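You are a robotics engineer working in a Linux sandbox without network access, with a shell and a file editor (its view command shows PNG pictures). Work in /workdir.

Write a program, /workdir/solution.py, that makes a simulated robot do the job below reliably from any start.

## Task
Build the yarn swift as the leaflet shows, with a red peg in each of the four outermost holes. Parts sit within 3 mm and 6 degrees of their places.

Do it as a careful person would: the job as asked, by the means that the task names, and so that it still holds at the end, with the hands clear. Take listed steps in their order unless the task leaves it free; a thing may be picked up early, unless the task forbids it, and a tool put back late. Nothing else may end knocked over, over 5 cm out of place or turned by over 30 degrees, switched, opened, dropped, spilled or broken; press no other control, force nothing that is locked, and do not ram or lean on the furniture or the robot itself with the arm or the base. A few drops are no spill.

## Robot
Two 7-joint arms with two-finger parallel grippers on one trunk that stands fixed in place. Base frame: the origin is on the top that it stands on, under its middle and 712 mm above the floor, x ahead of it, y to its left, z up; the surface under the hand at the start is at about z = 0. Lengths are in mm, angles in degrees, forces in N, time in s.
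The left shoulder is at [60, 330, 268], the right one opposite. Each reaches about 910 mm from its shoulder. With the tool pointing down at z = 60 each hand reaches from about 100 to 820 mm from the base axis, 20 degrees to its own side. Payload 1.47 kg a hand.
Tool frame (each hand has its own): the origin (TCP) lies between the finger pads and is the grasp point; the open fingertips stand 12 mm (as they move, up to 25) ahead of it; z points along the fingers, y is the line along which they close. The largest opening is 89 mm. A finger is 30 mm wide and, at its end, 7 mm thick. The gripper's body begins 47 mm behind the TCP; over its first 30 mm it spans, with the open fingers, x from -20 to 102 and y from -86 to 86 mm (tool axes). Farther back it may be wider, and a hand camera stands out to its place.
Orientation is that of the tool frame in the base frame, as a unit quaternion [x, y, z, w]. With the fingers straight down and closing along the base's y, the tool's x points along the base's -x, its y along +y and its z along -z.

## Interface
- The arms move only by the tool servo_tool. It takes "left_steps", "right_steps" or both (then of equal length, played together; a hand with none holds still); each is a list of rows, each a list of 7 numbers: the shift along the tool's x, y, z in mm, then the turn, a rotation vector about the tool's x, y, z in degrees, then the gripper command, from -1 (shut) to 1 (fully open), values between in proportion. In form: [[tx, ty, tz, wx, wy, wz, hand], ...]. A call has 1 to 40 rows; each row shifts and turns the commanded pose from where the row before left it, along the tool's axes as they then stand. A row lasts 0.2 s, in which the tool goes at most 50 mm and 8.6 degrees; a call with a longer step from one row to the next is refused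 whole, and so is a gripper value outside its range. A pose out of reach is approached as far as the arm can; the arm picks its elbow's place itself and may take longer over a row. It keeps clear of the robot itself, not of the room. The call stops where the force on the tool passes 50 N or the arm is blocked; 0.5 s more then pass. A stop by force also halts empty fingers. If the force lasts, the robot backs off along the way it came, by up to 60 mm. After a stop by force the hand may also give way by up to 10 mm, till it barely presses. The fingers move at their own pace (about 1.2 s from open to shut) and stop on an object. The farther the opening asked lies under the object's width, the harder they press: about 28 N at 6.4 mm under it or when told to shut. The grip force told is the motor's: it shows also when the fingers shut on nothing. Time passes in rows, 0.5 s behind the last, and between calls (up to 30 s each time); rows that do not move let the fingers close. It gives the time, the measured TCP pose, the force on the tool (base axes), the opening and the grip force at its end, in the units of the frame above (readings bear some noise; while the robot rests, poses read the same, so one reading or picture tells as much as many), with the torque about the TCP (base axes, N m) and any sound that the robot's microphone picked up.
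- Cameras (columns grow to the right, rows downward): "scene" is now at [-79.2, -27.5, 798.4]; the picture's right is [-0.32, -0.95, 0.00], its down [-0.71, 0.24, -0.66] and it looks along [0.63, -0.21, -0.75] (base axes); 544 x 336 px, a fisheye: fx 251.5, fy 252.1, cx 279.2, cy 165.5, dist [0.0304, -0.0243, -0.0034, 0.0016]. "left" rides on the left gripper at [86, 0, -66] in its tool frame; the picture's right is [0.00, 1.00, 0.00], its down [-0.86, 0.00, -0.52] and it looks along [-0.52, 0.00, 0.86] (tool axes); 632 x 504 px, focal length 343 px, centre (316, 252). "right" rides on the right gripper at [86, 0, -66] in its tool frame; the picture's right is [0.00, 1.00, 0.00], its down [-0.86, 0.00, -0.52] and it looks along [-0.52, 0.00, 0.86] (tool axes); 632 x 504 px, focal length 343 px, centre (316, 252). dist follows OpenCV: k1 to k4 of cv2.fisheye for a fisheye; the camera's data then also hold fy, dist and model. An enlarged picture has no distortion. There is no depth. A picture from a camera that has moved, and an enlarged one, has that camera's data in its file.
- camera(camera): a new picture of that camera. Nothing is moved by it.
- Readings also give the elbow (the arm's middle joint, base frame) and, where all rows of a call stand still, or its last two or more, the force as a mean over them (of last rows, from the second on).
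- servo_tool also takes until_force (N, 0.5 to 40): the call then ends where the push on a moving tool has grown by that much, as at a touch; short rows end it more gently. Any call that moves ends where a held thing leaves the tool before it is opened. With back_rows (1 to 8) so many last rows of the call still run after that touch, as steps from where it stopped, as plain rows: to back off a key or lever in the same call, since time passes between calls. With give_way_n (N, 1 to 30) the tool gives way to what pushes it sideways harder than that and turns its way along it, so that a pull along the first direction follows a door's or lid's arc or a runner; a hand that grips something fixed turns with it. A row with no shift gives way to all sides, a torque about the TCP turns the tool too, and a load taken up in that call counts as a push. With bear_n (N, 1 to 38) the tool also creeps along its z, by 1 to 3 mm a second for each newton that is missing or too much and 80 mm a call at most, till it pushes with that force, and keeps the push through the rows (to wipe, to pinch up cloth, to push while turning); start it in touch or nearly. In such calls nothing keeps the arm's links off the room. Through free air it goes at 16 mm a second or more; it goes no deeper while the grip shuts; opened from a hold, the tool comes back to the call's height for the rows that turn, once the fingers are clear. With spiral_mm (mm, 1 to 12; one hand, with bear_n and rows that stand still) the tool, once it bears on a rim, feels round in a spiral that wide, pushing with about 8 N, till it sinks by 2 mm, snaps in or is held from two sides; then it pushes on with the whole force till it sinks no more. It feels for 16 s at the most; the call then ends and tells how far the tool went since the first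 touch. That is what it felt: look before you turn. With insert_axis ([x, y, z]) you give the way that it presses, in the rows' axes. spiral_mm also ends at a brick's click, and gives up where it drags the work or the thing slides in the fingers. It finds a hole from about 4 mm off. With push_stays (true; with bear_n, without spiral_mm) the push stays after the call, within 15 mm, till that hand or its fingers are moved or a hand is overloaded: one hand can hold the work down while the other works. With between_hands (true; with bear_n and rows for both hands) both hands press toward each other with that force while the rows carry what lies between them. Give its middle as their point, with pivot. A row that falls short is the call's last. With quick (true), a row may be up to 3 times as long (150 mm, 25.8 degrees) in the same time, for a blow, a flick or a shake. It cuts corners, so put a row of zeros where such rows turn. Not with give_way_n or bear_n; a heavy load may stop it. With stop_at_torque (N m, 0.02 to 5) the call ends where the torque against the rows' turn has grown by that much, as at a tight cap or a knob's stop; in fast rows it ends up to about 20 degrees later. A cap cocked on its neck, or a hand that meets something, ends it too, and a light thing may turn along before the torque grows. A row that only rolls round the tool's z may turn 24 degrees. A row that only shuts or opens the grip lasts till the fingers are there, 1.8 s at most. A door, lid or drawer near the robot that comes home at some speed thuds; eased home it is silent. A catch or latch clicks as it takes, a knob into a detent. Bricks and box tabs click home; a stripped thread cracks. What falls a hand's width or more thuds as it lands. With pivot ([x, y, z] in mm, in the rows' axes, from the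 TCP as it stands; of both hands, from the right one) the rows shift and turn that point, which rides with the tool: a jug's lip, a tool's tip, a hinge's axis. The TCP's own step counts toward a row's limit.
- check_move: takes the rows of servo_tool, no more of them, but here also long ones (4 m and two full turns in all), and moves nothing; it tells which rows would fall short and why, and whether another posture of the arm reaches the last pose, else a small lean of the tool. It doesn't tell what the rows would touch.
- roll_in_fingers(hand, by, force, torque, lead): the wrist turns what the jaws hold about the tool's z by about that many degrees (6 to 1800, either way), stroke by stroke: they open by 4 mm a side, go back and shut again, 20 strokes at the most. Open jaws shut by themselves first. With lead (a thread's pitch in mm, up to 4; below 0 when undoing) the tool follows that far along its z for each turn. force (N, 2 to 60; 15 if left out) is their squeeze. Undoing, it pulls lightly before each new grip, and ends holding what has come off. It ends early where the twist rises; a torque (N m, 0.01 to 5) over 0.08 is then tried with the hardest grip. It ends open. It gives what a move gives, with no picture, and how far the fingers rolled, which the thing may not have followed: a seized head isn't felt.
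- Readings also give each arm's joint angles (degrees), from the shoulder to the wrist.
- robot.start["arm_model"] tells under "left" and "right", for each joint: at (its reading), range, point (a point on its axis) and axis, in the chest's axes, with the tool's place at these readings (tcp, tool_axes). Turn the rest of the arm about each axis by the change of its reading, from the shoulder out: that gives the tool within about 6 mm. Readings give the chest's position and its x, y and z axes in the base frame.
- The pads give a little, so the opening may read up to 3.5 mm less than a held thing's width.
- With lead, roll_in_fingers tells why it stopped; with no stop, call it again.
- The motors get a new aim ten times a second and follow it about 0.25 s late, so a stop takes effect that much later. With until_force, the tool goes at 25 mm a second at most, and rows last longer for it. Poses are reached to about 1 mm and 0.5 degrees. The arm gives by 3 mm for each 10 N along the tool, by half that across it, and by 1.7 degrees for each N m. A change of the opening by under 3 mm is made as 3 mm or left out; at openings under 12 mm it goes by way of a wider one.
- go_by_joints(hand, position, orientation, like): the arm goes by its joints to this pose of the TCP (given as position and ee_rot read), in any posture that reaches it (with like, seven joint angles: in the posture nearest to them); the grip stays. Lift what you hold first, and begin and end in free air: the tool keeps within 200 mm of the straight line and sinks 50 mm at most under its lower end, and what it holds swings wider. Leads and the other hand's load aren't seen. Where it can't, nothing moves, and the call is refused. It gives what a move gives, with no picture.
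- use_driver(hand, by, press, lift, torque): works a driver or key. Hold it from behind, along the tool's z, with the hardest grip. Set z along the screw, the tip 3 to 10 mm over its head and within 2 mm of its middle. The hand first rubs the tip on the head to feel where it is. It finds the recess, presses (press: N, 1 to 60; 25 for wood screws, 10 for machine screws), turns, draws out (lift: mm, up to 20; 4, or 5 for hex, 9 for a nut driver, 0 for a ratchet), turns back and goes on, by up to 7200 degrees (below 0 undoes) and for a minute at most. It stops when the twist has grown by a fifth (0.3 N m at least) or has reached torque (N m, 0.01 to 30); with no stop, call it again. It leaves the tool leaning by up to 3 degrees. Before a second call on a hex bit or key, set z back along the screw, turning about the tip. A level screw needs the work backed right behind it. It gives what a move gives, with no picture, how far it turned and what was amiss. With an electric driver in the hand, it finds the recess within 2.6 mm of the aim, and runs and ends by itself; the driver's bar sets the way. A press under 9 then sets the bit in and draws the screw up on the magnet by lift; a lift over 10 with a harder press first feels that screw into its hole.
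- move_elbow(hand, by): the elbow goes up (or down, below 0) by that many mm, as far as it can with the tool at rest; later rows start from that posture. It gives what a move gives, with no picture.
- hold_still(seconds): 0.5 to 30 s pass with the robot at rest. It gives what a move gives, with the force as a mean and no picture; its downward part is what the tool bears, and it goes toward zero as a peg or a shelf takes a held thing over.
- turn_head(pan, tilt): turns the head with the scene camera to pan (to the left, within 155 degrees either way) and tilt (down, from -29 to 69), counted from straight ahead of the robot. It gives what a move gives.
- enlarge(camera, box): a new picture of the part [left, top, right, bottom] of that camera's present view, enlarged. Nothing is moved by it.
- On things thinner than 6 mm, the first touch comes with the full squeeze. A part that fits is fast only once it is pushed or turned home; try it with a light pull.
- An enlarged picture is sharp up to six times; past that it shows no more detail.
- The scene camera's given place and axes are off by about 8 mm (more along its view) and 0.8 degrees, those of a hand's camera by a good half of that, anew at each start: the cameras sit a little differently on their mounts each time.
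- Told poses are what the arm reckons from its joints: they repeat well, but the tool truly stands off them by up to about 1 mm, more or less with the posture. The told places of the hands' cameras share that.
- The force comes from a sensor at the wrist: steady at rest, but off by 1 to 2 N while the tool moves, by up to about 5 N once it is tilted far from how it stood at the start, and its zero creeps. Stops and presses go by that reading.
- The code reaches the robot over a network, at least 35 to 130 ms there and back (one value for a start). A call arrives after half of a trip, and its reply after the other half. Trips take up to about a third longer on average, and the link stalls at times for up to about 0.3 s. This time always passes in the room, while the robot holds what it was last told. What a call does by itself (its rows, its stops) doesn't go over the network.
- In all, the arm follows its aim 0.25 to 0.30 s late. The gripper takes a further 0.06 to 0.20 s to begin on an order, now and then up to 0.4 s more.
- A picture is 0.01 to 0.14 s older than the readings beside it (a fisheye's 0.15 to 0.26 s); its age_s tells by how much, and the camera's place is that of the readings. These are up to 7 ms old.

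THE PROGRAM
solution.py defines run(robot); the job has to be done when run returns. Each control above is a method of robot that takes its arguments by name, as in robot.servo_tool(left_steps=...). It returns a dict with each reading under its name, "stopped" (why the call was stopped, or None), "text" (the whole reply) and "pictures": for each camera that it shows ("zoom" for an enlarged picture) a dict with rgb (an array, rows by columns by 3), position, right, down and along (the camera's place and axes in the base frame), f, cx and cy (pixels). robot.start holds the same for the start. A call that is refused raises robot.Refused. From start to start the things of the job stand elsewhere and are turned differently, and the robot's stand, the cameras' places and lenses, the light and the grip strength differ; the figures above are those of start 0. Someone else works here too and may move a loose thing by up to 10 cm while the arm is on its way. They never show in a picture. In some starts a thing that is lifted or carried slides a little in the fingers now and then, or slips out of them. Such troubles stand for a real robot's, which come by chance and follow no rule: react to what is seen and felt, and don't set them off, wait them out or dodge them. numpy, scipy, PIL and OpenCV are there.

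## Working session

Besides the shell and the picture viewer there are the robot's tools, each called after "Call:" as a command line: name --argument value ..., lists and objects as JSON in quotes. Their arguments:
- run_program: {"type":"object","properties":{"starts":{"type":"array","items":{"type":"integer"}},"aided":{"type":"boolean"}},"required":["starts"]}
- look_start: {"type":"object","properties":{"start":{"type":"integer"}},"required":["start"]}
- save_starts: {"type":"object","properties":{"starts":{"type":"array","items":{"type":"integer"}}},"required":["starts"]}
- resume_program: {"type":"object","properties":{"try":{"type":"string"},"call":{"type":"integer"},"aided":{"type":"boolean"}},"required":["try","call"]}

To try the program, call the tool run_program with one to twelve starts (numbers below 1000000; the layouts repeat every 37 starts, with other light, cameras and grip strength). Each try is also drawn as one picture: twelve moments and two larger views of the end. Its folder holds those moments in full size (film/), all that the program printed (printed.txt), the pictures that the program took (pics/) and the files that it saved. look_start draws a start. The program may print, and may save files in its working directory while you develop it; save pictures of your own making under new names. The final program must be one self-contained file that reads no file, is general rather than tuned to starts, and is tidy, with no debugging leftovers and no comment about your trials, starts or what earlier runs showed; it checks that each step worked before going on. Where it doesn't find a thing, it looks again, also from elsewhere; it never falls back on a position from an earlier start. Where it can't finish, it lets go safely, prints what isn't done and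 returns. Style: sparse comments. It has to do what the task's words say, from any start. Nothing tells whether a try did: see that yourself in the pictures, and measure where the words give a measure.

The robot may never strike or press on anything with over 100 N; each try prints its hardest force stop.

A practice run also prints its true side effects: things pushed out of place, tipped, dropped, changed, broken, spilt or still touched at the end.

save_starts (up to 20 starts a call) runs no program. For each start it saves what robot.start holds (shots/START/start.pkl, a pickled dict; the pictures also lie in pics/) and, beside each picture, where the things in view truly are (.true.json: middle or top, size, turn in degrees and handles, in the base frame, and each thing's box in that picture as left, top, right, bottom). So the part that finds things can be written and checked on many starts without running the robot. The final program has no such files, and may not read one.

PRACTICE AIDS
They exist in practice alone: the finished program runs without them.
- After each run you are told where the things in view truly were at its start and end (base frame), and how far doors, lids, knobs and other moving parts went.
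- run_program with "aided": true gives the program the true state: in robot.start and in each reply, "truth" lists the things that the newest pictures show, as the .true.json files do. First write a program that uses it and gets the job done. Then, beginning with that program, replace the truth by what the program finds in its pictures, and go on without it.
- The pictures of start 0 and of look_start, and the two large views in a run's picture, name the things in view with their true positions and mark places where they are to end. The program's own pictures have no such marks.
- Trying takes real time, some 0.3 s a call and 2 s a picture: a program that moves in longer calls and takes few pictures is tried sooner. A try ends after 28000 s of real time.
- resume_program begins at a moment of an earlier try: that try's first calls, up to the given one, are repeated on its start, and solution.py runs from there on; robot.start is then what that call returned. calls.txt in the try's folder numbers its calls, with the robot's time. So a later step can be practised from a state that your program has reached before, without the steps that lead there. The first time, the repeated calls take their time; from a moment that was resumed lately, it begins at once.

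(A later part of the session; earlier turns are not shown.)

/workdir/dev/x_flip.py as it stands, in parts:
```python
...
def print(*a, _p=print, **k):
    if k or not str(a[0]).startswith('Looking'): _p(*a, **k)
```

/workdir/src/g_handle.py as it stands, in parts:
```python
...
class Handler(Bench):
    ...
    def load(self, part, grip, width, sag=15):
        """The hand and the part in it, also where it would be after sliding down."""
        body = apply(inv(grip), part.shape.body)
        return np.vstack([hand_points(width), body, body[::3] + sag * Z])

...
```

View /workdir/runs/056_start122/film.png

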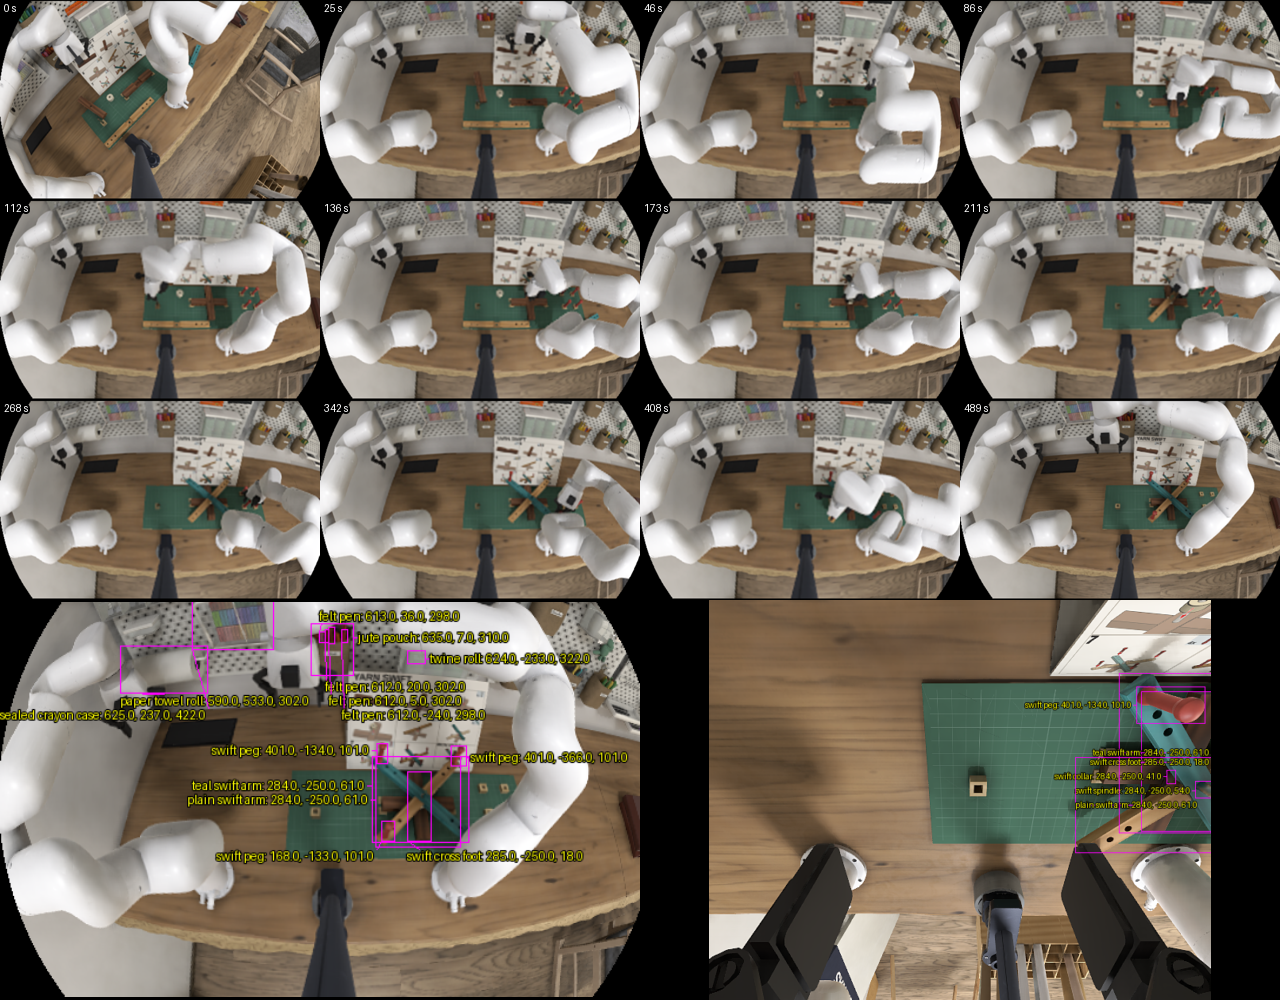

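View /workdir/pics/a122.png

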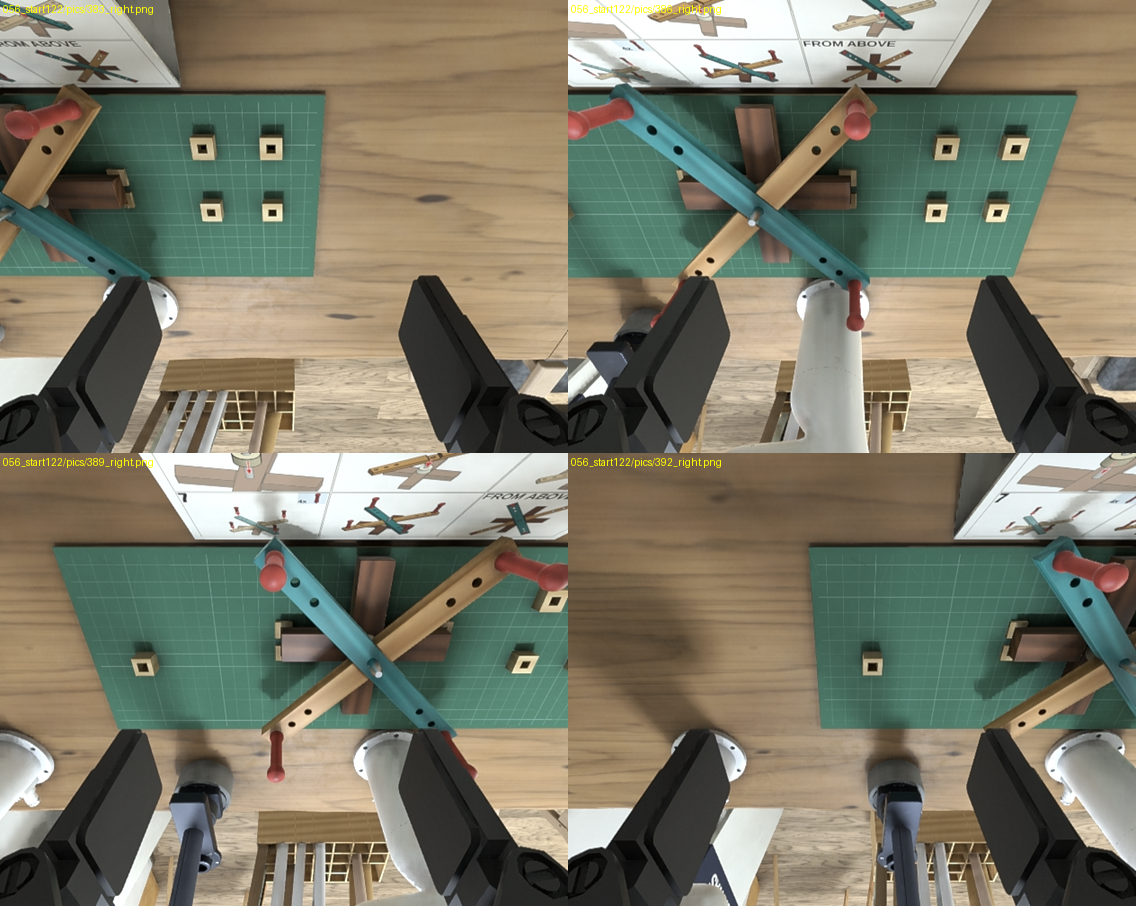

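View /workdir/runs/056_start113/film.png

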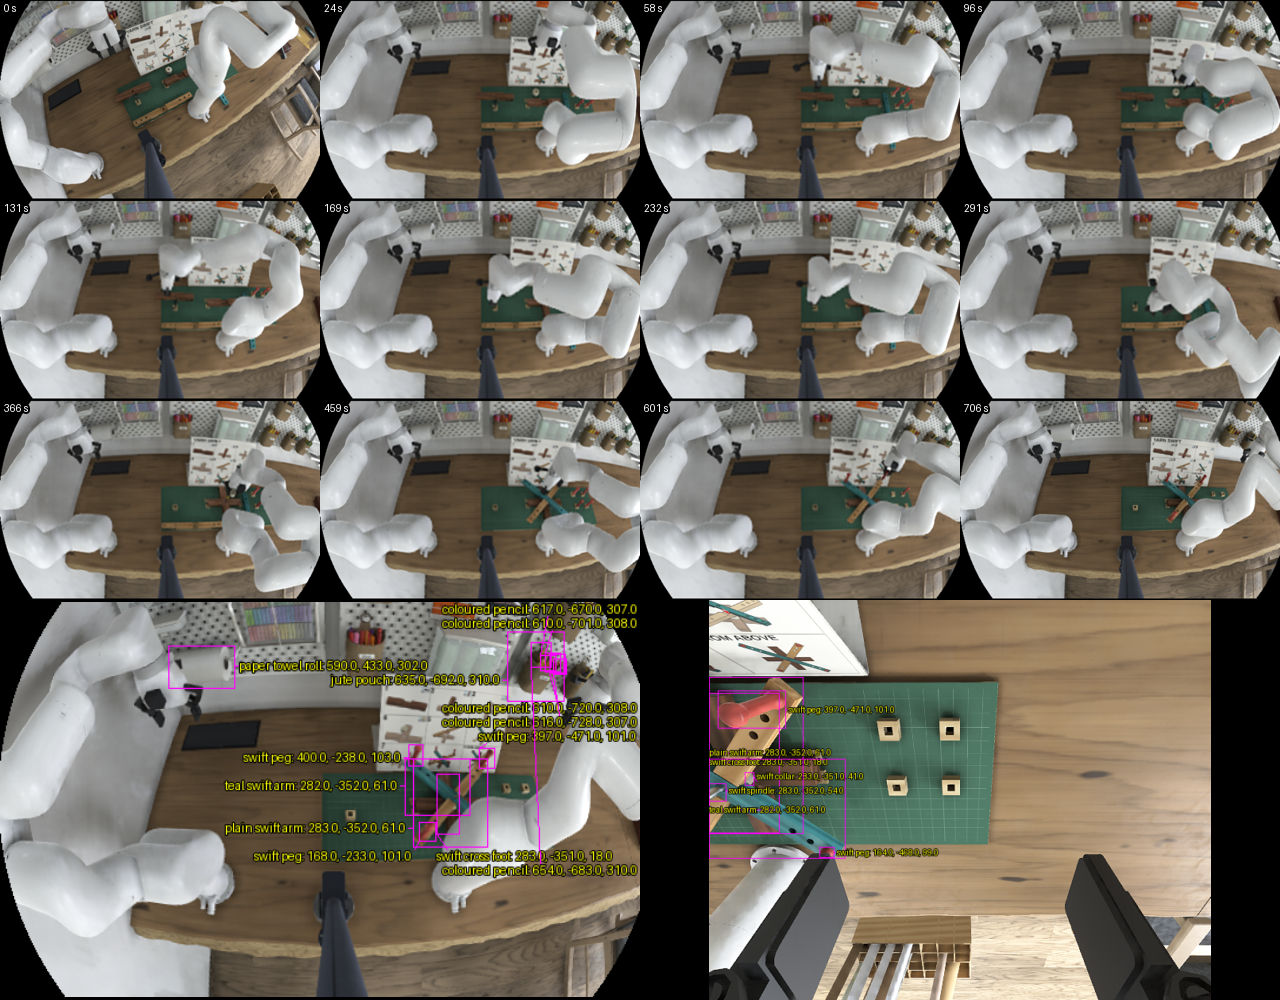

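```bash
cd /workdir && awk 'NR>=60 && NR<=230' runs/056_start113/calls.txt | cut -c1-170
```

```text
60 111.7 s servo_tool
61 111.8 s camera
62 111.9 s enlarge
63 114.6 s servo_tool
64 114.7 s camera
65 114.7 s enlarge
66 116.2 s servo_tool
67 116.3 s camera
68 116.4 s enlarge
69 117.7 s servo_tool
70 119.5 s servo_tool
71 119.6 s camera
72 119.7 s enlarge
73 120.7 s move_elbow
74 121.5 s check_move
75 122.8 s servo_tool
76 122.9 s check_move
77 130.9 s servo_tool
78 131.0 s camera
79 131.1 s enlarge
80 134.0 s servo_tool
81 134.1 s camera
82 134.2 s enlarge
83 137.2 s servo_tool
84 139.2 s servo_tool
85 140.8 s servo_tool
86 140.9 s camera
87 141.0 s enlarge
88 141.2 s check_move
89 146.3 s servo_tool
90 146.3 s camera
91 146.4 s enlarge
92 149.2 s servo_tool
93 149.2 s camera
94 149.3 s enlarge
95 152.4 s servo_tool
96 154.8 s servo_tool
97 154.9 s camera
98 155.0 s enlarge
99 156.6 s servo_tool
100 158.6 s servo_tool
101 158.7 s camera
102 158.7 s enlarge
103 160.0 s move_elbow
104 160.6 s check_move
105 161.9 s servo_tool
106 162.0 s check_move
107 165.6 s servo_tool
108 165.7 s camera
109 165.8 s enlarge
110 168.7 s servo_tool
111 168.7 s camera
112 168.8 s enlarge
113 171.8 s servo_tool
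114 173.2 s servo_tool
115 175.5 s servo_tool
116 175.5 s camera
117 175.6 s enlarge
118 175.8 s check_move
119 179.6 s servo_tool
120 179.7 s camera
121 179.8 s enlarge
122 182.6 s servo_tool
123 182.7 s camera
124 182.8 s enlarge
125 187.4 s servo_tool
126 187.5 s camera
127 187.6 s enlarge
128 192.5 s servo_tool
129 192.6 s camera
130 192.7 s enlarge
131 197.1 s servo_tool
132 197.2 s camera
133 197.3 s enlarge
134 201.9 s servo_tool
135 202.0 s camera
136 202.1 s enlarge
137 206.2 s servo_tool
138 206.3 s camera
139 206.4 s enlarge
140 210.5 s servo_tool
141 210.6 s camera
142 210.7 s enlarge
143 214.8 s servo_tool
144 214.9 s camera
145 215.0 s enlarge
146 219.1 s servo_tool
147 219.2 s camera
148 219.3 s enlarge
149 221.7 s check_move
150 226.7 s servo_tool
151 226.8 s camera
152 226.9 s enlarge
153 232.4 s servo_tool
154 232.5 s camera
155 232.6 s enlarge
156 234.4 s servo_tool
157 234.5 s camera
158 234.6 s enlarge
159 238.7 s servo_tool
160 238.8 s camera
161 238.9 s enlarge
162 240.4 s servo_tool
163 242.2 s servo_tool
164 242.3 s camera
165 242.4 s enlarge
166 244.3 s servo_tool
167 245.6 s move_elbow
168 247.5 s servo_tool
169 247.6 s check_move
170 250.9 s servo_tool
171 251.0 s camera
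172 251.1 s check_move
173 253.9 s servo_tool
174 254.0 s camera
175 254.1 s check_move
176 256.8 s servo_tool
177 256.8 s camera
178 256.9 s check_move
179 259.9 s servo_tool
180 260.0 s camera
181 267.6 s check_move
182 275.3 s servo_tool
183 275.4 s camera
184 275.4 s enlarge
185 275.6 s check_move
186 279.6 s servo_tool
187 279.7 s camera
188 279.8 s enlarge
189 280.1 s check_move
190 284.1 s servo_tool
191 284.2 s camera
192 284.3 s enlarge
193 284.4 s check_move
194 288.4 s servo_tool
195 288.5 s camera
196 288.6 s enlarge
197 289.5 s check_move
198 291.1 s servo_tool
199 291.2 s check_move
200 294.0 s servo_tool
201 294.1 s camera
202 294.2 s enlarge
203 297.1 s servo_tool
204 297.2 s camera
205 297.2 s enlarge
206 300.2 s servo_tool
207 301.6 s servo_tool
208 303.9 s servo_tool
209 303.9 s camera
210 304.0 s enlarge
211 304.2 s check_move
212 309.6 s servo_tool
213 309.7 s camera
214 309.8 s enlarge
215 312.6 s servo_tool
216 312.7 s camera
217 312.8 s enlarge
218 317.5 s servo_tool
219 317.6 s camera
220 317.7 s enlarge
221 324.1 s servo_tool
222 324.2 s camera
223 324.3 s enlarge
224 327.9 s servo_tool
225 328.0 s camera
226 328.1 s enlarge
227 332.1 s servo_tool
228 332.2 s camera
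229 332.2 s enlarge
230 336.1 s servo_tool
```

```bash
cd /workdir && grep -n "lined up" -B45 -A45 solution.py | sed -n 1,220p
```

```text
1490-        stages = [(built[:2], built, (1, 1, 0.5, 0, 0, 0.1 if built[4:] else 0.3)),
1491-                  (built[4:], built[4:], (1.5, 1.5, 0.3, 1, 1, 1.5))]
1492-        for bar in sorted(built[4:6], key=lambda bar: bar is base) if built[5:] else ():
1493-            pegs = [peg for peg in built[6:] if abs(apply(inv(bar.pose), peg.centre)[1]) < 30]
1494-            stages.append(([bar] + pegs, [bar] + pegs, (0.5, 0.5, 0.3, 0.5, 2, 1)))
1495-        for group, movers, sigma in stages:
1496-            if group:
1497-                items = [(part.shape, part.pose, self.hiding(part)) for part in group]
1498-                share, motion = fit(items, views, level(group[0].pose), sigma)
1499-                for part in movers if share > ENOUGH else ():
1500-                    part.pose = motion @ part.pose
1501-        return share > FAINT
1502-
1503-    def close_look(self, base, point):
1504-        """Measures the held part and its base in the same pictures; tells if the base was seen."""
1505-        view = self.arm.look()
1506-        views = [view, self.arm.zoom(view, point, 55)]
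1507-        self.measure_held(views)
1508-        return base is None or self.measure_swift(base, views)
1509-
1510-    def carry(self, seat):
1511-        part, grip = self.held, inv(self.in_hand)
1512-        return self.travel(self.routes(self.arm.pose, lifted(seat.pose @ grip, seat.depth + HOVER),
1513-                                       self.load(part, grip, self.width), self.obstacles(part)),
1514-                           [seat.pose @ grip], 30)
1515-
1516-    def align(self, seat):
1517-        """Brings the held part to just above the mouth of its seat."""
1518-        part, arm = self.held, self.arm
1519-        bottom = -Z * part.shape.half[2]
1520-        for attempt in range(9):
1521-            if not self.close_look(seat.base, apply(seat.pose, bottom) + UP * (seat.depth + 15)):
1522-                raise Trouble("the swift isn't as it was seen")
1523-            goal = lifted(seat.pose, seat.depth + 4)
1524-            if seat.base and part.shape in (COLLAR, PLAIN_ARM, TEAL_ARM):
1525-                goal[:2, 3] = apply(self.spindle.pose, Z * SPINDLE.half[2])[:2]
1526-            error = apply(goal, bottom) - apply(part.pose, bottom)
1527-            askew = norm(untwist(goal @ inv(part.pose))[3:])
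1528-            if norm(error[:2]) < 0.5 + 0.1 * attempt and abs(error[2]) < 1.5 and askew < 1.2:
1529-                return
1530-            if not self.has_room(part, seat, inv(self.in_hand), self.width, 0):
1531-                raise Trouble(f"the {part.name} sits too far askew in the fingers")
1532-            target = goal @ inv(self.in_hand)
1533-            if arm.move([lifted(target, max(6, -error[2])), target], stride=4, touch=8):
1534-                arm.move([lifted(arm.pose, 15)], stride=8)
1535:        raise Trouble(f"the {part.name} can't be lined up")
1536-
1537-    def shoulder_gap(self, seat):
1538-        """How far a peg has still to go into its hole; infinite unless it is straight in it."""
1539-        peg = self.held
1540-        if not self.close_look(seat.base, seat.pose[:3, 3] - 20 * UP):
1541-            return np.inf
1542-        eye, mouth = apply(inv(peg.pose), [(self.arm.pose @ CAMERA_MOUNT)[:3, 3], apply(
1543-            seat.base.pose @ seat.offset, PEG_SHOULDER * Z)])
1544-        # A second measure of the mouth: where the line of sight to it meets the peg's axis.
1545-        sight = mouth - eye
1546-        met = eye - sight * (eye[:2] @ sight[:2]) / (sight[:2] @ sight[:2])
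1547-        gap = PEG_SHOULDER - (met[2] + mouth[2]) / 2
1548-        is_in = norm(met[:2]) < 1.4 and norm(mouth[:2]) < 2.5 and gap < seat.depth - 2
1549-        return gap if is_in and angle(peg.pose[:3, 2], UP) < 2.2 else np.inf
1550-
1551-    def drop_to(self, height):
1552-        """How far the held part's middle is above a height."""
1553-        return (self.arm.pose @ self.in_hand)[2, 3] - height
1554-
1555-    def zigzag(self, seat, start, end, inward=0.0):
1556-        """Takes the held peg from one height to another, swaying so that its arm doesn't cling."""
1557-        drops = self.drop_to(np.linspace(start, end, max(5, int(abs(end - start) / 0.3))))
1558-        left = np.arange(len(drops))[::-1]
1559-        sways = np.minimum(1.6, 0.35 * left) * (-1) ** left - inward * (1 - left / left[0]) ** 2
1560-        outward = seat.base.pose[:3, 0] * np.sign(seat.offset[0, 3])
1561-        self.arm.move([shift(*sway * outward - drop * UP) @ self.arm.pose
1562-                       for sway, drop in zip(sways, drops)], 1.5, touch=5)
1563-
1564-    def gap_at(self, seat, height):
1565-        for tolerance in (0.3, 0.5, 0.6, 0.7):
1566-            if abs(self.drop_to(height)) > tolerance:
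1567-                self.arm.move([lifted(self.arm.pose, -0.85 * self.drop_to(height))], 1.5, touch=5)
1568-        return self.shoulder_gap(seat)
1569-
1570-    def settle(self, seat, resting):
1571-        """Lowers an entered peg in stages; tells whether its shoulder came to rest on the arm."""
1572-        rest, before = self.true_place(seat)[2, 3] - 0.35, -np.inf
1573-        for rock in (TEAL_ROCK, 0, -TEAL_ROCK) if seat.base.shape is TEAL_ARM else (0, -0.8):
1574-            gap = self.gap_at(seat, rest + rock)
1575-            if resting < gap < np.inf and not rock:
1576-                self.zigzag(seat, rest + 0.5, rest)
1577-                gap = self.gap_at(seat, rest)
1578-            if gap == np.inf:
1579-                break
1580-            now = self.held.centre[2] - gap
```

```bash
cd /workdir && ls runs/056_start113/pics/*.png | sed -n 1,200p | tr '\n' ' ' | sed 's#runs/056_start113/pics/##g' | cut -c1-2200; echo; cat mont.py
```

```text
000_left.png 000_right.png 000_scene.png 003_scene.png 011_right.png 014_right.png 018_right.png 021_right.png 025_right.png 030_right.png 034_right.png 039_right.png 040_zoom.png 043_right.png 044_zoom.png 048_right.png 049_zoom.png 053_right.png 054_zoom.png 060_right.png 062_zoom.png 064_right.png 065_zoom.png 070_right.png 071_zoom.png 075_right.png 076_zoom.png 078_right.png 079_zoom.png 081_right.png 082_zoom.png 086_right.png 087_zoom.png 094_right.png 095_zoom.png 097_right.png 098_zoom.png 103_right.png 104_zoom.png 107_right.png 108_zoom.png 111_right.png 112_zoom.png 115_right.png 116_zoom.png 120_right.png 121_zoom.png 127_right.png 128_zoom.png 131_right.png 132_zoom.png 136_right.png 137_zoom.png 141_right.png 142_zoom.png 144_right.png 145_zoom.png 147_right.png 148_zoom.png 151_right.png 152_zoom.png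 154_right.png 155_zoom.png 157_right.png 158_zoom.png 161_right.png 162_zoom.png 164_right.png 165_zoom.png 167_right.png 168_zoom.png 171_right.png 172_zoom.png 175_right.png 176_zoom.png 179_right.png 180_zoom.png 182_right.png 183_zoom.png 185_right.png 186_zoom.png 189_right.png 190_zoom.png 197_right.png 200_right.png 203_right.png 207_right.png 211_right.png 212_zoom.png 215_right.png 216_zoom.png 219_right.png 220_zoom.png 223_right.png 224_zoom.png 230_right.png 231_zoom.png 233_right.png 234_zoom.png 238_right.png 239_zoom.png 243_right.png 244_zoom.png 246_right.png 247_zoom.png 249_right.png 250_zoom.png 252_right.png 253_zoom.png 256_right.png 257_zoom.png 259_right.png 260_zoom.png 262_right.png 263_zoom.png 266_right.png 267_zoom.png 274_right.png 275_zoom.png 277_right.png 278_zoom.png 282_right.png 283_zoom.png 287_right.png 288_zoom.png 290_right.png 291_zoom.png 293_right.png 294_zoom.png 297_right.png 298_zoom.png 305_right.png 306_zoom.png 308_right.png 309_zoom.png 313_right.png 314_zoom.png 317_right.png 318_zoom.png 321_right.png 322_zoom.png 324_right.png 325_zoom.png 327_right.png 328_zoom.png 331_right.png 332_zoom.png 338_right.png 339_zoom.png 342_right.png 343_zoom.png 347_right.png 348_zoom.png 351_right.png 352_zoom.png 354_right.png 355_zoom.png 357_right.png 358_zoom.png 362_right.png 363_zoom.png 369_right.png 370_zo

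import sys
from PIL import Image, ImageDraw
def mont(files,out,cols=3,rot=0,scale=1.0):
    ims=[Image.open(f).convert('RGB') for f in files]
    if rot: ims=[i.rotate(rot) for i in ims]
    ims=[i.resize((int(i.width*scale),int(i.height*scale)),Image.LANCZOS) for i in ims]
    w=max(i.width for i in ims);h=max(i.height for i in ims)
    M=Image.new('RGB',(w*cols,h*((len(ims)+cols-1)//cols)))
    for k,i in enumerate(ims):
        ImageDraw.Draw(i).text((3,3),'/'.join(files[k].split('/')[-3:]),fill=(255,255,0))
        M.paste(i,((k%cols)*w,(k//cols)*h))
    M.save(out)
if __name__=='__main__':
    mont(sys.argv[5:],sys.argv[1],int(sys.argv[2]),int(sys.argv[3]),float(sys.argv[4]))
```

```bash
cd /workdir && python - <<'E'
import json,glob
for f in sorted(glob.glob('runs/056_start113/pics/*_right.json')):
    n=int(f.split('/')[-1][:3])
    if 40<=n<=200:
        d=json.load(open(f))
        print(n,{k:(v if not isinstance(v,list) else [round(x,2) for x in v]) for k,v in d.items() if k in('position','along')})
E
```

```text
43 {'position': [414.5, -49.1, 266.0], 'along': [-0.52, -0.01, -0.86]}
48 {'position': [135.5, -52.9, 265.3], 'along': [0.16, -0.49, -0.86]}
53 {'position': [243.9, -108.9, 265.2], 'along': [-0.49, -0.16, -0.86]}
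60 {'position': [419.9, -362.7, 183.8], 'along': [-0.36, 0.32, -0.88]}
64 {'position': [422.9, -363.4, 141.7], 'along': [-0.39, 0.33, -0.86]}
70 {'position': [424.0, -362.9, 131.3], 'along': [-0.39, 0.33, -0.86]}
75 {'position': [112.8, -685.4, 129.0], 'along': [0.25, 0.45, -0.86]}
78 {'position': [113.0, -685.0, 104.8], 'along': [0.26, 0.44, -0.86]}
81 {'position': [113.0, -685.9, 101.4], 'along': [0.26, 0.44, -0.86]}
86 {'position': [113.2, -685.5, 161.4], 'along': [0.26, 0.44, -0.86]}
94 {'position': [336.4, 77.7, 177.8], 'along': [-0.03, -0.52, -0.86]}
97 {'position': [336.7, 78.4, 138.4], 'along': [-0.03, -0.52, -0.86]}
103 {'position': [336.3, 78.7, 128.7], 'along': [-0.04, -0.52, -0.86]}
107 {'position': [416.3, -349.7, 152.4], 'along': [-0.51, 0.0, -0.86]}
111 {'position': [414.7, -350.3, 126.4], 'along': [-0.52, 0.0, -0.86]}
115 {'position': [414.5, -350.4, 98.2], 'along': [-0.52, 0.0, -0.86]}
120 {'position': [414.3, -350.1, 158.2], 'along': [-0.51, 0.0, -0.86]}
127 {'position': [300.3, 22.6, 228.7], 'along': [-0.27, -0.44, -0.86]}
131 {'position': [299.0, 25.6, 188.4], 'along': [-0.26, -0.46, -0.85]}
136 {'position': [298.4, 25.1, 197.7], 'along': [-0.26, -0.46, -0.85]}
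141 {'position': [369.7, -348.4, 202.0], 'along': [-0.52, -0.0, -0.85]}
144 {'position': [373.3, -349.9, 176.1], 'along': [-0.54, -0.01, -0.84]}
147 {'position': [376.9, -348.5, 175.2], 'along': [-0.55, -0.01, -0.83]}
151 {'position': [389.6, -349.6, 164.9], 'along': [-0.66, -0.0, -0.76]}
154 {'position': [382.6, -349.7, 172.4], 'along': [-0.59, -0.0, -0.81]}
157 {'position': [393.4, -349.2, 164.0], 'along': [-0.67, -0.01, -0.74]}
161 {'position': [379.5, -349.6, 175.3], 'along': [-0.57, -0.0, -0.82]}
164 {'position': [377.3, -349.5, 175.4], 'along': [-0.56, -0.0, -0.83]}
167 {'position': [387.0, -349.8, 168.2], 'along': [-0.64, -0.0, -0.77]}
171 {'position': [380.4, -349.7, 174.7], 'along': [-0.57, -0.0, -0.82]}
175 {'position': [308.4, 37.8, 195.4], 'along': [-0.32, -0.54, -0.77]}
179 {'position': [300.1, 26.4, 173.4], 'along': [-0.27, -0.47, -0.84]}
182 {'position': [299.7, 24.6, 174.0], 'along': [-0.27, -0.46, -0.84]}
185 {'position': [299.7, 24.7, 147.1], 'along': [-0.28, -0.46, -0.84]}
189 {'position': [299.1, 24.7, 205.5], 'along': [-0.28, -0.46, -0.84]}
197 {'position': [465.7, -20.5, 396.3], 'along': [-0.51, -0.0, -0.86]}
200 {'position': [465.8, -240.5, 395.7], 'along': [-0.51, -0.0, -0.86]}
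```

```bash
cd /workdir && P=runs/056_start113/pics && python mont.py pics/a113.png 4 0 0.55 $P/137_zoom.png $P/142_zoom.png $P/145_zoom.png $P/148_zoom.png $P/152_zoom.png $P/155_zoom.png $P/158_zoom.png $P/162_zoom.png $P/165_zoom.png $P/168_zoom.png $P/172_zoom.png $P/186_zoom.png
```

```text
(no output)
```

View /workdir/pics/a113.png

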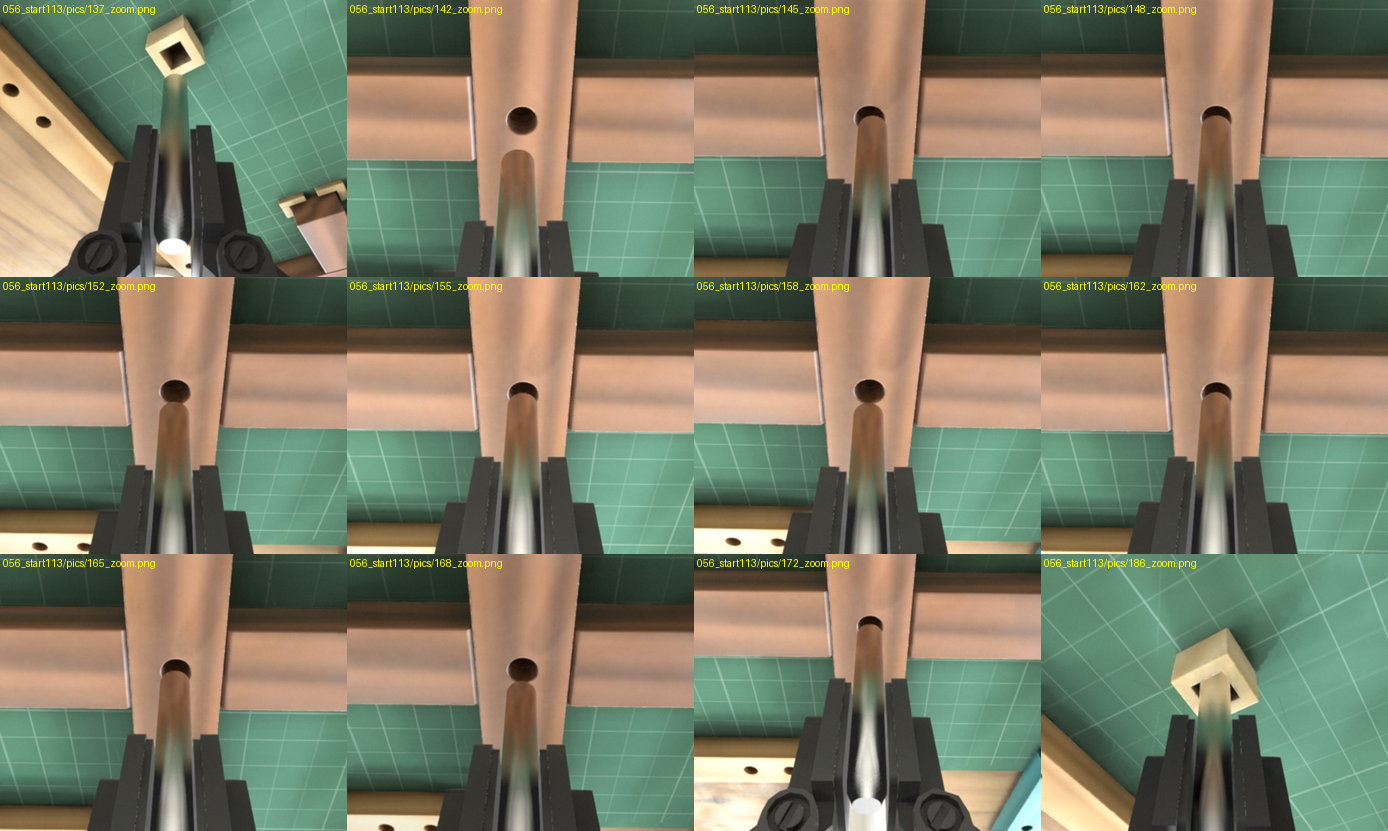

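```bash
cd /workdir && cmp solution.py dev/final_056.py && echo same; python - <<'E'
import json,glob,math
for f in sorted(glob.glob('runs/056_start113/pics/*_right.json')):
    n=int(f.split('/')[-1][:3])
    if 228<=n<=300:
        d=json.load(open(f))
        print(n,[round(x,1) for x in d['position']], 'pitch off %.1f'%(math.degrees(math.acos(-d['along'][2]))-31.0))
E
P=runs/056_start113/pics && python mont.py pics/b113.png 4 0 0.55 $P/239_zoom.png $P/244_zoom.png $P/247_zoom.png $P/250_zoom.png $P/253_zoom.png $P/257_zoom.png $P/260_zoom.png $P/263_zoom.png $P/267_zoom.png
```

```text
same
230 [298.1, 21.7, 229.4] pitch off 0.1
233 [298.2, 24.2, 187.9] pitch off 0.9
238 [298.1, 26.0, 197.8] pitch off 1.4
243 [372.4, -351.2, 202.4] pitch off 0.8
246 [369.9, -351.3, 176.3] pitch off 0.8
249 [377.0, -351.0, 174.1] pitch off 3.0
252 [377.0, -351.1, 149.6] pitch off 3.0
256 [376.8, -351.9, 150.1] pitch off 3.0
259 [375.0, -351.9, 150.6] pitch off 2.7
262 [371.2, -353.0, 151.3] pitch off 2.5
266 [370.3, -352.8, 210.0] pitch off 2.9
274 [175.8, -695.3, 181.9] pitch off 0.0
277 [177.9, -694.7, 140.8] pitch off 0.0
282 [178.0, -694.6, 131.3] pitch off -0.3
287 [365.0, -374.7, 222.6] pitch off -0.4
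290 [365.3, -373.9, 195.7] pitch off -0.4
293 [366.0, -374.3, 124.8] pitch off -0.4
297 [365.8, -374.1, 184.6] pitch off -0.4
```

View /workdir/pics/b113.png

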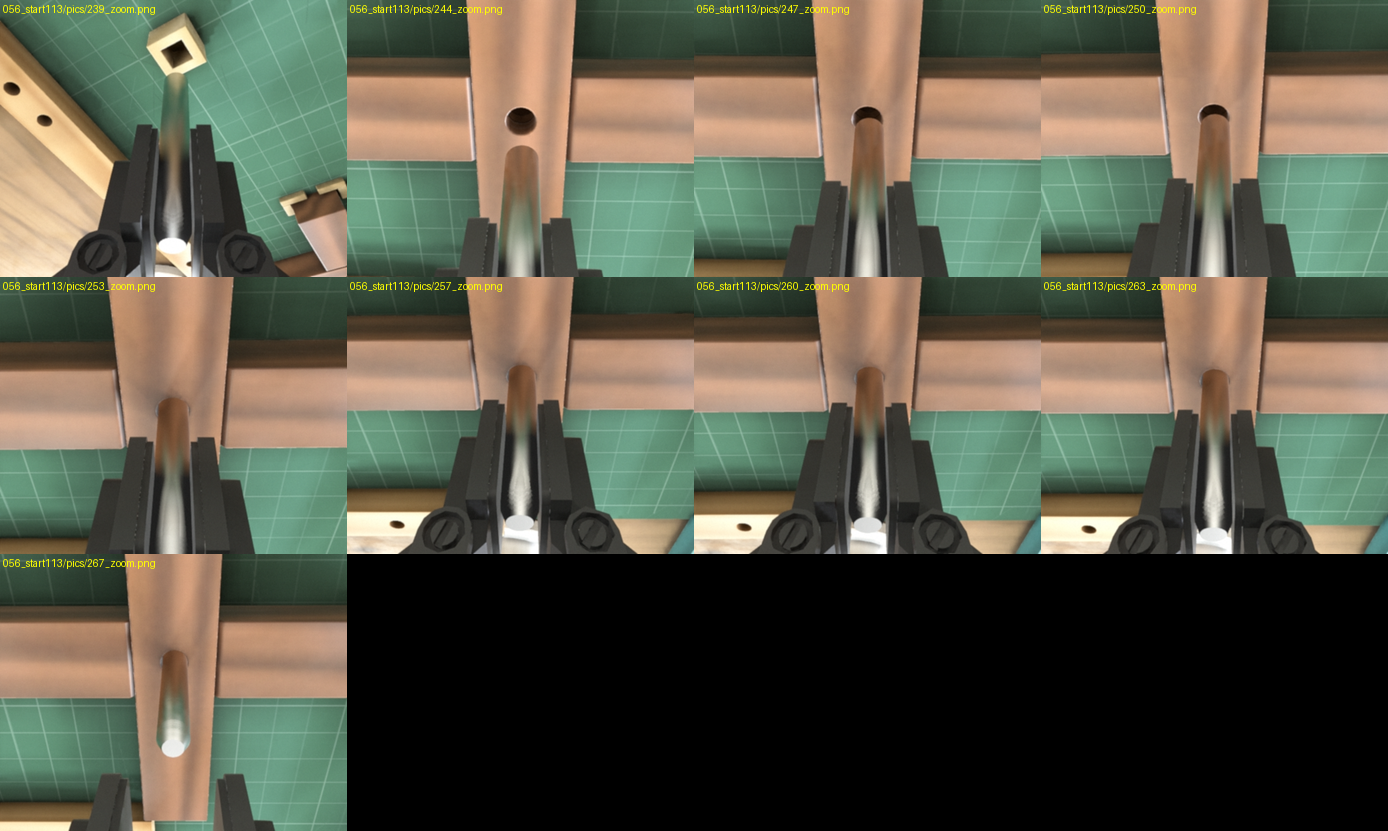

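```bash
cd /workdir && ls src dev && grep -n "def " solution.py | sed -n 1,200p
```

```text
dev:
cal1.py
calset.py
caltest.py
caltest2.py
col.py
common.py
dim.py
dim2.py
ed.py
err.py
final_044.py
final_049.py
final_056.py
first.py
gap.py
j2.py
joints.py
lying.pkl
lying.pkl2
mini.py
mkstate.py
o1.py
p.py
probe.py
q.py
r.py
recorder.py
rel.py
rel2.py
rel3.py
show.py
state.py
t_cal.py
t_drag.py
t_lin.py
t_pick.py
t_search.py
tilt.py
tr.py
v.py
x_cycle.py
x_drop.py
x_first.py
x_flip.py
x_hand.py
x_joint.py
x_k.py
x_low.py
x_over.py
x_rub.py
x_snap.py
x_tilt.py

src:
a_geometry.py
b_shapes.py
c_vision.py
d_search.py
e_arm.py
f_bench.py
g_handle.py
h_job.py
z_run.py
17:def frame(axes, origin):
23:def shift(x=0.0, y=0.0, z=0.0):
27:def turn(x=0.0, y=0.0, z=0.0):
31:def twist(v):
35:def swung(centre, yaw):
39:def untwist(T):
43:def inv(T):
47:def apply(T, points):
52:def norm(v):
56:def unit(v):
60:def wrap(angle, period=360.0):
64:def heading(v):
68:def angle(a, b):
72:def spread(low, high, pitch):
83:    def __init__(self, pose, half, is_round=False):
86:    def moved(self, T):
89:    def grown(self, by):
92:    def distance(self, points):
100:    def hides(self, points, eye, grow=0.0):
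116:def box(x, y, z):
121:def post(x, y, radius, z):
125:def surface(solid, pitch):
140:def line_edge(a, b, first, second, pitch=4.0):
148:def ring_edge(centre, radius, normal, count=20):
153:def facing(edges, eye):
162:    def body(self):
169:    def __init__(self, colour, size, lap, bore, peg_holes=()):
200:    def outline(self, eye):
211:    def __init__(self, colour, profile, solids, bore=0.0):
240:    def outline(self, eye):
263:    def __init__(self, edges, bright=False):
266:    def outline(self, eye):
271:def rectangle(x, y, half_x, half_y, z, pitch):
309:def finger_reach(opening):
314:def finger_solids(opening):
324:def log_tones(rgb):
333:    def __init__(self, picture, mount_error, tcp, opening):
343:    def pose(self):
347:    def smooth(self):
351:    def tones(self):
354:    def project(self, points):
358:    def inside(self, pixels, border=3):
361:    def sees(self, points, others=()):
370:    def outline(self, shape, pose, others=()):
379:    def scale(self, points):
383:    def edges_across(self, pixels, normals, reach, bright=False):
413:def adjust(layout, sigma, reaches):
431:        def across(at):
454:def support(sights):
467:def fit(items, views, pivot, sigma, reaches=(6, 3, 1, 1)):
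469:    def motion(x):
472:    def layout(x):
495:    def __init__(self, view, colour, tint, others=(), ignored=()):
518:    def near_edge(self):
524:    def pixels(self, points):
532:def contrast(change):
537:def match(shape, poses, evidence, gap=2.0):
542:    def placed(i, points):
545:    def faces(eyes, points, normals):
573:def colour_share(points, evidence):
581:def lying(shape, evidence, low, high, count=60000):
603:def polish(shape, pose, evidence, gaps, count=150):
620:def search(shape, evidence, poses):
638:def search_by_top(shape, evidence, low, high):
667:def hand_points(opening):
674:def hand_solids(pose, opening):
679:def tool_pose(point, yaw, pitch=0.0):
684:def lifted(pose, height):
688:def column(pose, height):
692:def backed(pick, distance):
698:def is_clear(poses, points, solids, margin):
714:    def __init__(self, robot, name, readings):
722:    def pose(self):
727:    def opening(self):
731:    def joints(self):
734:    def to_polar(self, pose):
742:    def from_polar(self, q):
745:        def turns(*vector):
754:    def strain(self, pose):
763:    def sweep(self, start, end, bulge=0.0, lag=0.0):
773:    def row(self, step):
776:    def can_follow(self, *paths):
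787:    def play(self, rows, **options):
796:    def move(self, poses, stride=45.0, touch=None):
816:    def set_fingers(self, opening):
821:    def shut(self, width):
826:    def raise_elbow(self):
829:    def unwind(self, azimuth, radius, height):
838:    def view(self, picture):
841:    def look(self):
845:    def zoom(self, view, point, radius):
859:    def __init__(self, name, shape, pose=None):
863:    def solids(self):
867:    def centre(self):
871:def level(pose):
878:    def __init__(self, shape, base, offset, depth=0, beside=()):
882:    def turned(self, symmetry):
886:    def pose(self):
894:    def is_near(self, part, across=8.0, along=100.0, tilt=20.0):
902:    def holds(self, part):
908:    def leaning(self):
915:def loose_play(shape):
920:def is_green(tones):
924:def table_grid(pitch):
929:def largest_patch(mask):
935:def mat_from_head(robot):
954:def mat_in_views(views):
972:    def __init__(self, robot):
978:    def start(self):
1002:    def list_parts(self):
1016:    def park_idle_arm(self, side):
1026:    def furnish(self):
1028:        def on_board(solids):
1054:    def things(self, *but):
1057:    def hiding(self, *but):
1060:    def obstacles(self, *but):
1063:    def routes(self, start, end, points, solids, floor=0.0):
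1084:    def free_routes(self, end, opening):
1089:    def travel(self, routes, onward, stride):
1097:    def go(self, end):
1101:    def ease_shoulder(self):
1109:    def survey(self, x=115, spin=None, span=330):
1122:    def calibrate(self, far_views):
1134:        def refine(guess, views, shapes, reaches, sigma=(4, 4, 8, 0.5, 0.5, 0.5, 1, 1, 0, 0, 0, 1)):
1135:            def layout(x):
1160:    def follow_board(self, views):
1173:    def fits(self, part, guesses, views, sigma=None, pivot=None):
1184:    def locate(self, part, guesses, views, sigma=None, pivot=None, least=ENOUGH):
1192:    def track(self, part, views):
1195:    def inspect(self, part, guess, far_views):
1207:    def find(self, part, views):
1241:    def doubt(self, shape, pose):
1245:    def forget(self, part):
1249:    def is_mounted(self, part):
1254:    def is_filled(self, seat):
1257:    def steps_done(self):
1260:    def built_parts(self):
1265:    def loose_parts(self):
1269:    def take_stock(self, views):
1290:def is_upright(pose):
1294:def grips(shape, pose):
1298:    def pinch(origin, along, yaw, pitch, width, depth):
1336:def alike(shape):
1346:    def load(self, part, grip, width, sag=15):
1351:    def puts(self, grip, seats):
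1362:    def has_room(self, part, seat, grip, width, margin=5.0):
1367:    def way_out(self, part, pick, width):
1389:    def jitter(self):
1393:    def picks(self, part, pose):
1407:    def plan(self, part, seats):
1433:    def take(self, part, plan):
1465:    def is_holding(self):
1468:    def measure_held(self, views):
1487:    def measure_swift(self, base, views):
1503:    def close_look(self, base, point):
1510:    def carry(self, seat):
1516:    def align(self, seat):
1537:    def shoulder_gap(self, seat):
1551:    def drop_to(self, height):
1555:    def zigzag(self, seat, start, end, inward=0.0):
1564:    def gap_at(self, seat, height):
1570:    def settle(self, seat, resting):
1590:    def lower_peg(self, seat, resting):
1607:    def lower(self, seat, attempt):
1623:    def true_place(self, seat):
1631:    def straighten(self, seat):
1655:    def release(self):
1661:    def insert(self, seat):
1685:    def fetch(self, part, plan):
1690:    def transfer(self, part, seats):
1699:    def drags(self, part):
1720:    def drag(self, part):
1734:    def station(self, roll=0, radius=555, height=230, lean=90):
1739:    def helper_path(self):
1744:    def dismiss_helper(self):
1751:    def hand_over(self, seat, before, after):
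1768:    def turn_over(self, part):
1788:    def open_seats(self):
1801:    def room_for(self, seat):
1808:    def free_stands(self, part):
1812:    def free_spots(self, part):
1843:    def set_aside(self, part):
1846:    def clear_round(self, solids, margin, but):
1853:    def hunt(self, part):
1861:    def fill(self, seats):
1863:        def urgency(part):
1886:    def set_down(self):
1894:    def free_hand(self):
1914:    def look_again(self):
1921:    def build(self):
1942:    def undone(self):
1946:def run(robot):
```

```bash
cd /workdir && sed -n 1433,1502p solution.py && sed -n 1590,1698p solution.py
```

```text
    def take(self, part, plan):
        arm, views = self.arm, []
        arm.set_fingers(plan.width + plan.spare)
        if not self.go(backed(part.pose @ plan.grip, 80)):
            raise Trouble(f"there is no way to the {part.name}")
        doubtful = not part.shape.is_round or part.shape is SPINDLE and not is_upright(part.pose)
        for distance in (40, 0):
            views.append(arm.look())
            views.append(arm.zoom(views[-1], part.centre, 55))
            if not (self.locate(part, [part.pose], views)
                    and support([(views[-2], part.shape, part.pose, self.hiding(part))]) > 0.5
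                    or self.helping):
                self.forget(part)
                raise Trouble(f"the {part.name} isn't where it was seen")
            pick, top = part.pose @ plan.grip, part.pose[:, 2]
            if doubtful and not distance and not self.helping:
                self.locate(part, [part.pose, part.pose @ turn(x=180)], views[1::2])
                if top @ part.pose[:, 2] < 0:
                    raise Trouble(f"the {part.name} lies the other way up")
            arm.move([backed(pick, distance + 38), backed(pick, distance)], stride=5, touch=6)
            if arm.pose[2, 3] > pick[2, 3] + distance + 3:
                raise Trouble(f"the fingers met something above the {part.name}")
        arm.shut(plan.width)
        self.held, self.width, self.in_hand = part, arm.opening, inv(arm.pose) @ part.pose
        self.in_hand[1, 3] = 0
        self.dismiss_helper()
        way_out = [step @ arm.pose for step in plan.way_out]
        if any(hole.is_near(part, 30, 20, 42) for hole in self.holes):
            arm.move(way_out[:1], stride=1)
        arm.move(way_out, stride=10)
        self.close_look(None, apply(arm.pose, self.in_hand[:3, 3]))

    def is_holding(self):
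        return self.held is not None and self.arm.opening > self.width - 8

    def measure_held(self, views):
        """Sees how the part sits in the fingers, in which it may have slid or swung."""
        part, tool = self.held, self.arm.pose
        if not self.is_holding():
            raise Trouble(f"the {part.name} slipped out of the fingers")
        pads = tool @ shift(z=finger_reach(self.width) - 10)
        play = 1.5 if part.shape.is_round else 0.4
        sigma = (3, 0.5, 3, play, 4, play)
        part.pose = tool @ self.in_hand
        slid = [shift(z=-drop) @ pads @ turn(y=swing) @ inv(pads) @ part.pose
                for drop in (0, 7, 14, 21, 28, -7) for swing in range(-28, 29, 7)]
        unmoved = support([(view, part.shape, part.pose, self.hiding(part)) for view in views])
        least = max(ENOUGH, unmoved - 0.02)
        share = self.locate(part, [part.pose], views, sigma, pads, least) or unmoved
        if share < SURE and not (self.locate(part, slid + [part.pose], views, sigma, pads, least)
                                 or share > ENOUGH):
            raise Trouble(f"the {part.name} can't be made out in the fingers")
        self.in_hand = inv(tool) @ part.pose

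    def measure_swift(self, base, views):
        """Measures the feet, then the arms, which turn and rock; tells whether the base is seen."""
        built = self.built_parts()
        stages = [(built[:2], built, (1, 1, 0.5, 0, 0, 0.1 if built[4:] else 0.3)),
                  (built[4:], built[4:], (1.5, 1.5, 0.3, 1, 1, 1.5))]
        for bar in sorted(built[4:6], key=lambda bar: bar is base) if built[5:] else ():
            pegs = [peg for peg in built[6:] if abs(apply(inv(bar.pose), peg.centre)[1]) < 30]
            stages.append(([bar] + pegs, [bar] + pegs, (0.5, 0.5, 0.3, 0.5, 2, 1)))
        for group, movers, sigma in stages:
            if group:
                items = [(part.shape, part.pose, self.hiding(part)) for part in group]
                share, motion = fit(items, views, level(group[0].pose), sigma)
                for part in movers if share > ENOUGH else ():
                    part.pose = motion @ part.pose
        return share > FAINT

    def lower_peg(self, seat, resting):
        """Works a peg into its hole until its shoulder just rests, or else out again.

        The arms tip at the least push, and if they rock they throw the pegs out.
        """
        mouth = seat.pose[2, 3] + seat.depth
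        # Drawn outward by its first peg, the teal arm would slip off the collar's rim.
        is_first = seat.base.shape is TEAL_ARM and not any(map(self.is_filled, self.holes[2:]))
        excess = norm((seat.pose[:3, 3] - self.foot.centre)[:2]) - PEG_HOLES[-1]
        self.zigzag(seat, mouth + 2, mouth - 6, is_first * np.clip(excess + 0.3, 0, 1))
        if self.shoulder_gap(seat) < np.inf:
            self.straighten(seat)
            if self.settle(seat, resting):
                return True
        self.zigzag(seat, self.held.centre[2], mouth + 1)
        return False

    def lower(self, seat, attempt):
        """Lowers the held part until it rests; tells whether it went into its seat."""
        part, arm = self.held, self.arm
        if seat.base and part.shape is PEG:
            return self.lower_peg(seat, RESTING + 0.4 * attempt)
        end = shift(*self.true_place(seat)[:3, 3] - 1.5 * UP - part.centre) @ arm.pose
        touched = arm.move([end], stride=2, touch=5)
        for way in (X, -X, Y, -Y, 2 * X, -2 * X, 2 * Y, -2 * Y):
            left = arm.pose[2, 3] - end[2, 3]
            if not touched or left < 3.5 or not seat.depth:
                break
            aside = shift(*seat.pose[:3, :3] @ way * 0.8) @ end
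            touched = arm.move([lifted(aside, left), lifted(aside, left - 3), end], 2, touch=7)
        self.close_look(seat.base, seat.pose[:3, 3] - UP * part.shape.half[2] / 2)
        return seat.is_near(part, 4, 5)

    def true_place(self, seat):
        """A seat's pose if the spindle stands straight and the arms lie as in the leaflet."""
        if seat.base is None:
            return seat.pose
        hub = lifted(level(self.foot.pose), JIG[2, 3] - self.foot.centre[2])
        yaw = 45 * round(heading((inv(hub) @ seat.base.pose)[:, 0]) / 45)
        return hub @ shift(z=ARM_HEIGHT * (seat.base is not self.foot)) @ turn(z=yaw) @ seat.offset

    def straighten(self, seat):
        """Draws the entered part, and with it the spindle and the arms, over its true place."""
        part, arm, hub = self.held, self.arm, self.foot.centre
        is_last = self.loose_parts() == [part]
        slack = 6 if part.shape is PEG and not is_last else 1
        for _ in range(3):
            place, rotor = self.true_place(seat), self.built_parts()[4:]
            error = (place[:3, 3] - part.centre) * (1, 1, 0)
            swing = 0 if part.shape.is_round else heading((place @ inv(level(part.pose)))[:, 0])
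            path = [shift(*error) @ swung(part.centre, swing) @ arm.pose]
            for bar in rotor[:2] if is_last else ():
                lag = wrap(heading(bar.pose[:, 0]) - heading(self.stack[3].pose[:, 0]), 90)
                if bar is not seat.base and abs(lag) > 0.5:
                    path.insert(0, swung(hub, -np.sign(lag) * LAP_PLAY) @ path[0])
            if norm(error) < slack and abs(swing) < 0.3 and len(path) == 1 or not is_clear(
                    path, hand_points(self.width + 12), self.fixtures + self.keep_out, 1):
                return
            arm.move(path, stride=1.5, touch=4)
            if norm(error) > 4 and part.shape is PEG:
                swing = heading(place[:3, 3] - hub) - heading(part.centre - hub)
            for other in rotor if abs(swing) > LAP_PLAY else ():
                other.pose = swung(hub, swing) @ other.pose
            self.close_look(seat.base, place[:3, 3])

    def release(self):
        part, self.held = self.held, None
        self.arm.set_fingers(self.arm.opening + 12)
        self.arm.move([lifted(self.arm.pose, 60)], stride=15)
        return part

    def insert(self, seat):
        """Puts the part that hovers over its seat into it, and sees that it stays there."""
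        part, arm = self.held, self.arm
        for attempt in range(3):
            self.align(seat)
            above = lifted(arm.pose, 5)
            if self.lower(seat, attempt):
                break
            arm.move([above], stride=2)
        else:
            raise Trouble(f"the {part.name} doesn't go in")
        if seat.base and part.shape not in (CROSS_FOOT, PEG):
            self.straighten(seat)
        self.release()
        view = arm.look()
        views = [view, arm.zoom(view, part.centre, 60)]
        if seat.base:
            self.measure_swift(seat.base, views)
        if not self.locate(part, [seat.pose], views):
            part.pose = None
            raise Trouble(f"the {part.name} isn't where it was put")
        if seat.base and part.shape in (COLLAR, PLAIN_ARM):
            self.track(self.spindle, views)

    def fetch(self, part, plan):
        self.take(part, plan)
        if not self.carry(plan.seat):
            raise Trouble(f"there is no way for the {part.name}")

    def transfer(self, part, seats):
        """Moves a part into one of the seats; tells whether there was a way to try."""
        plan = self.plan(part, seats)
        if plan:
            self.fetch(part, plan)
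            self.insert(plan.seat)
            self.arm.raise_elbow()
        return plan is not None
```

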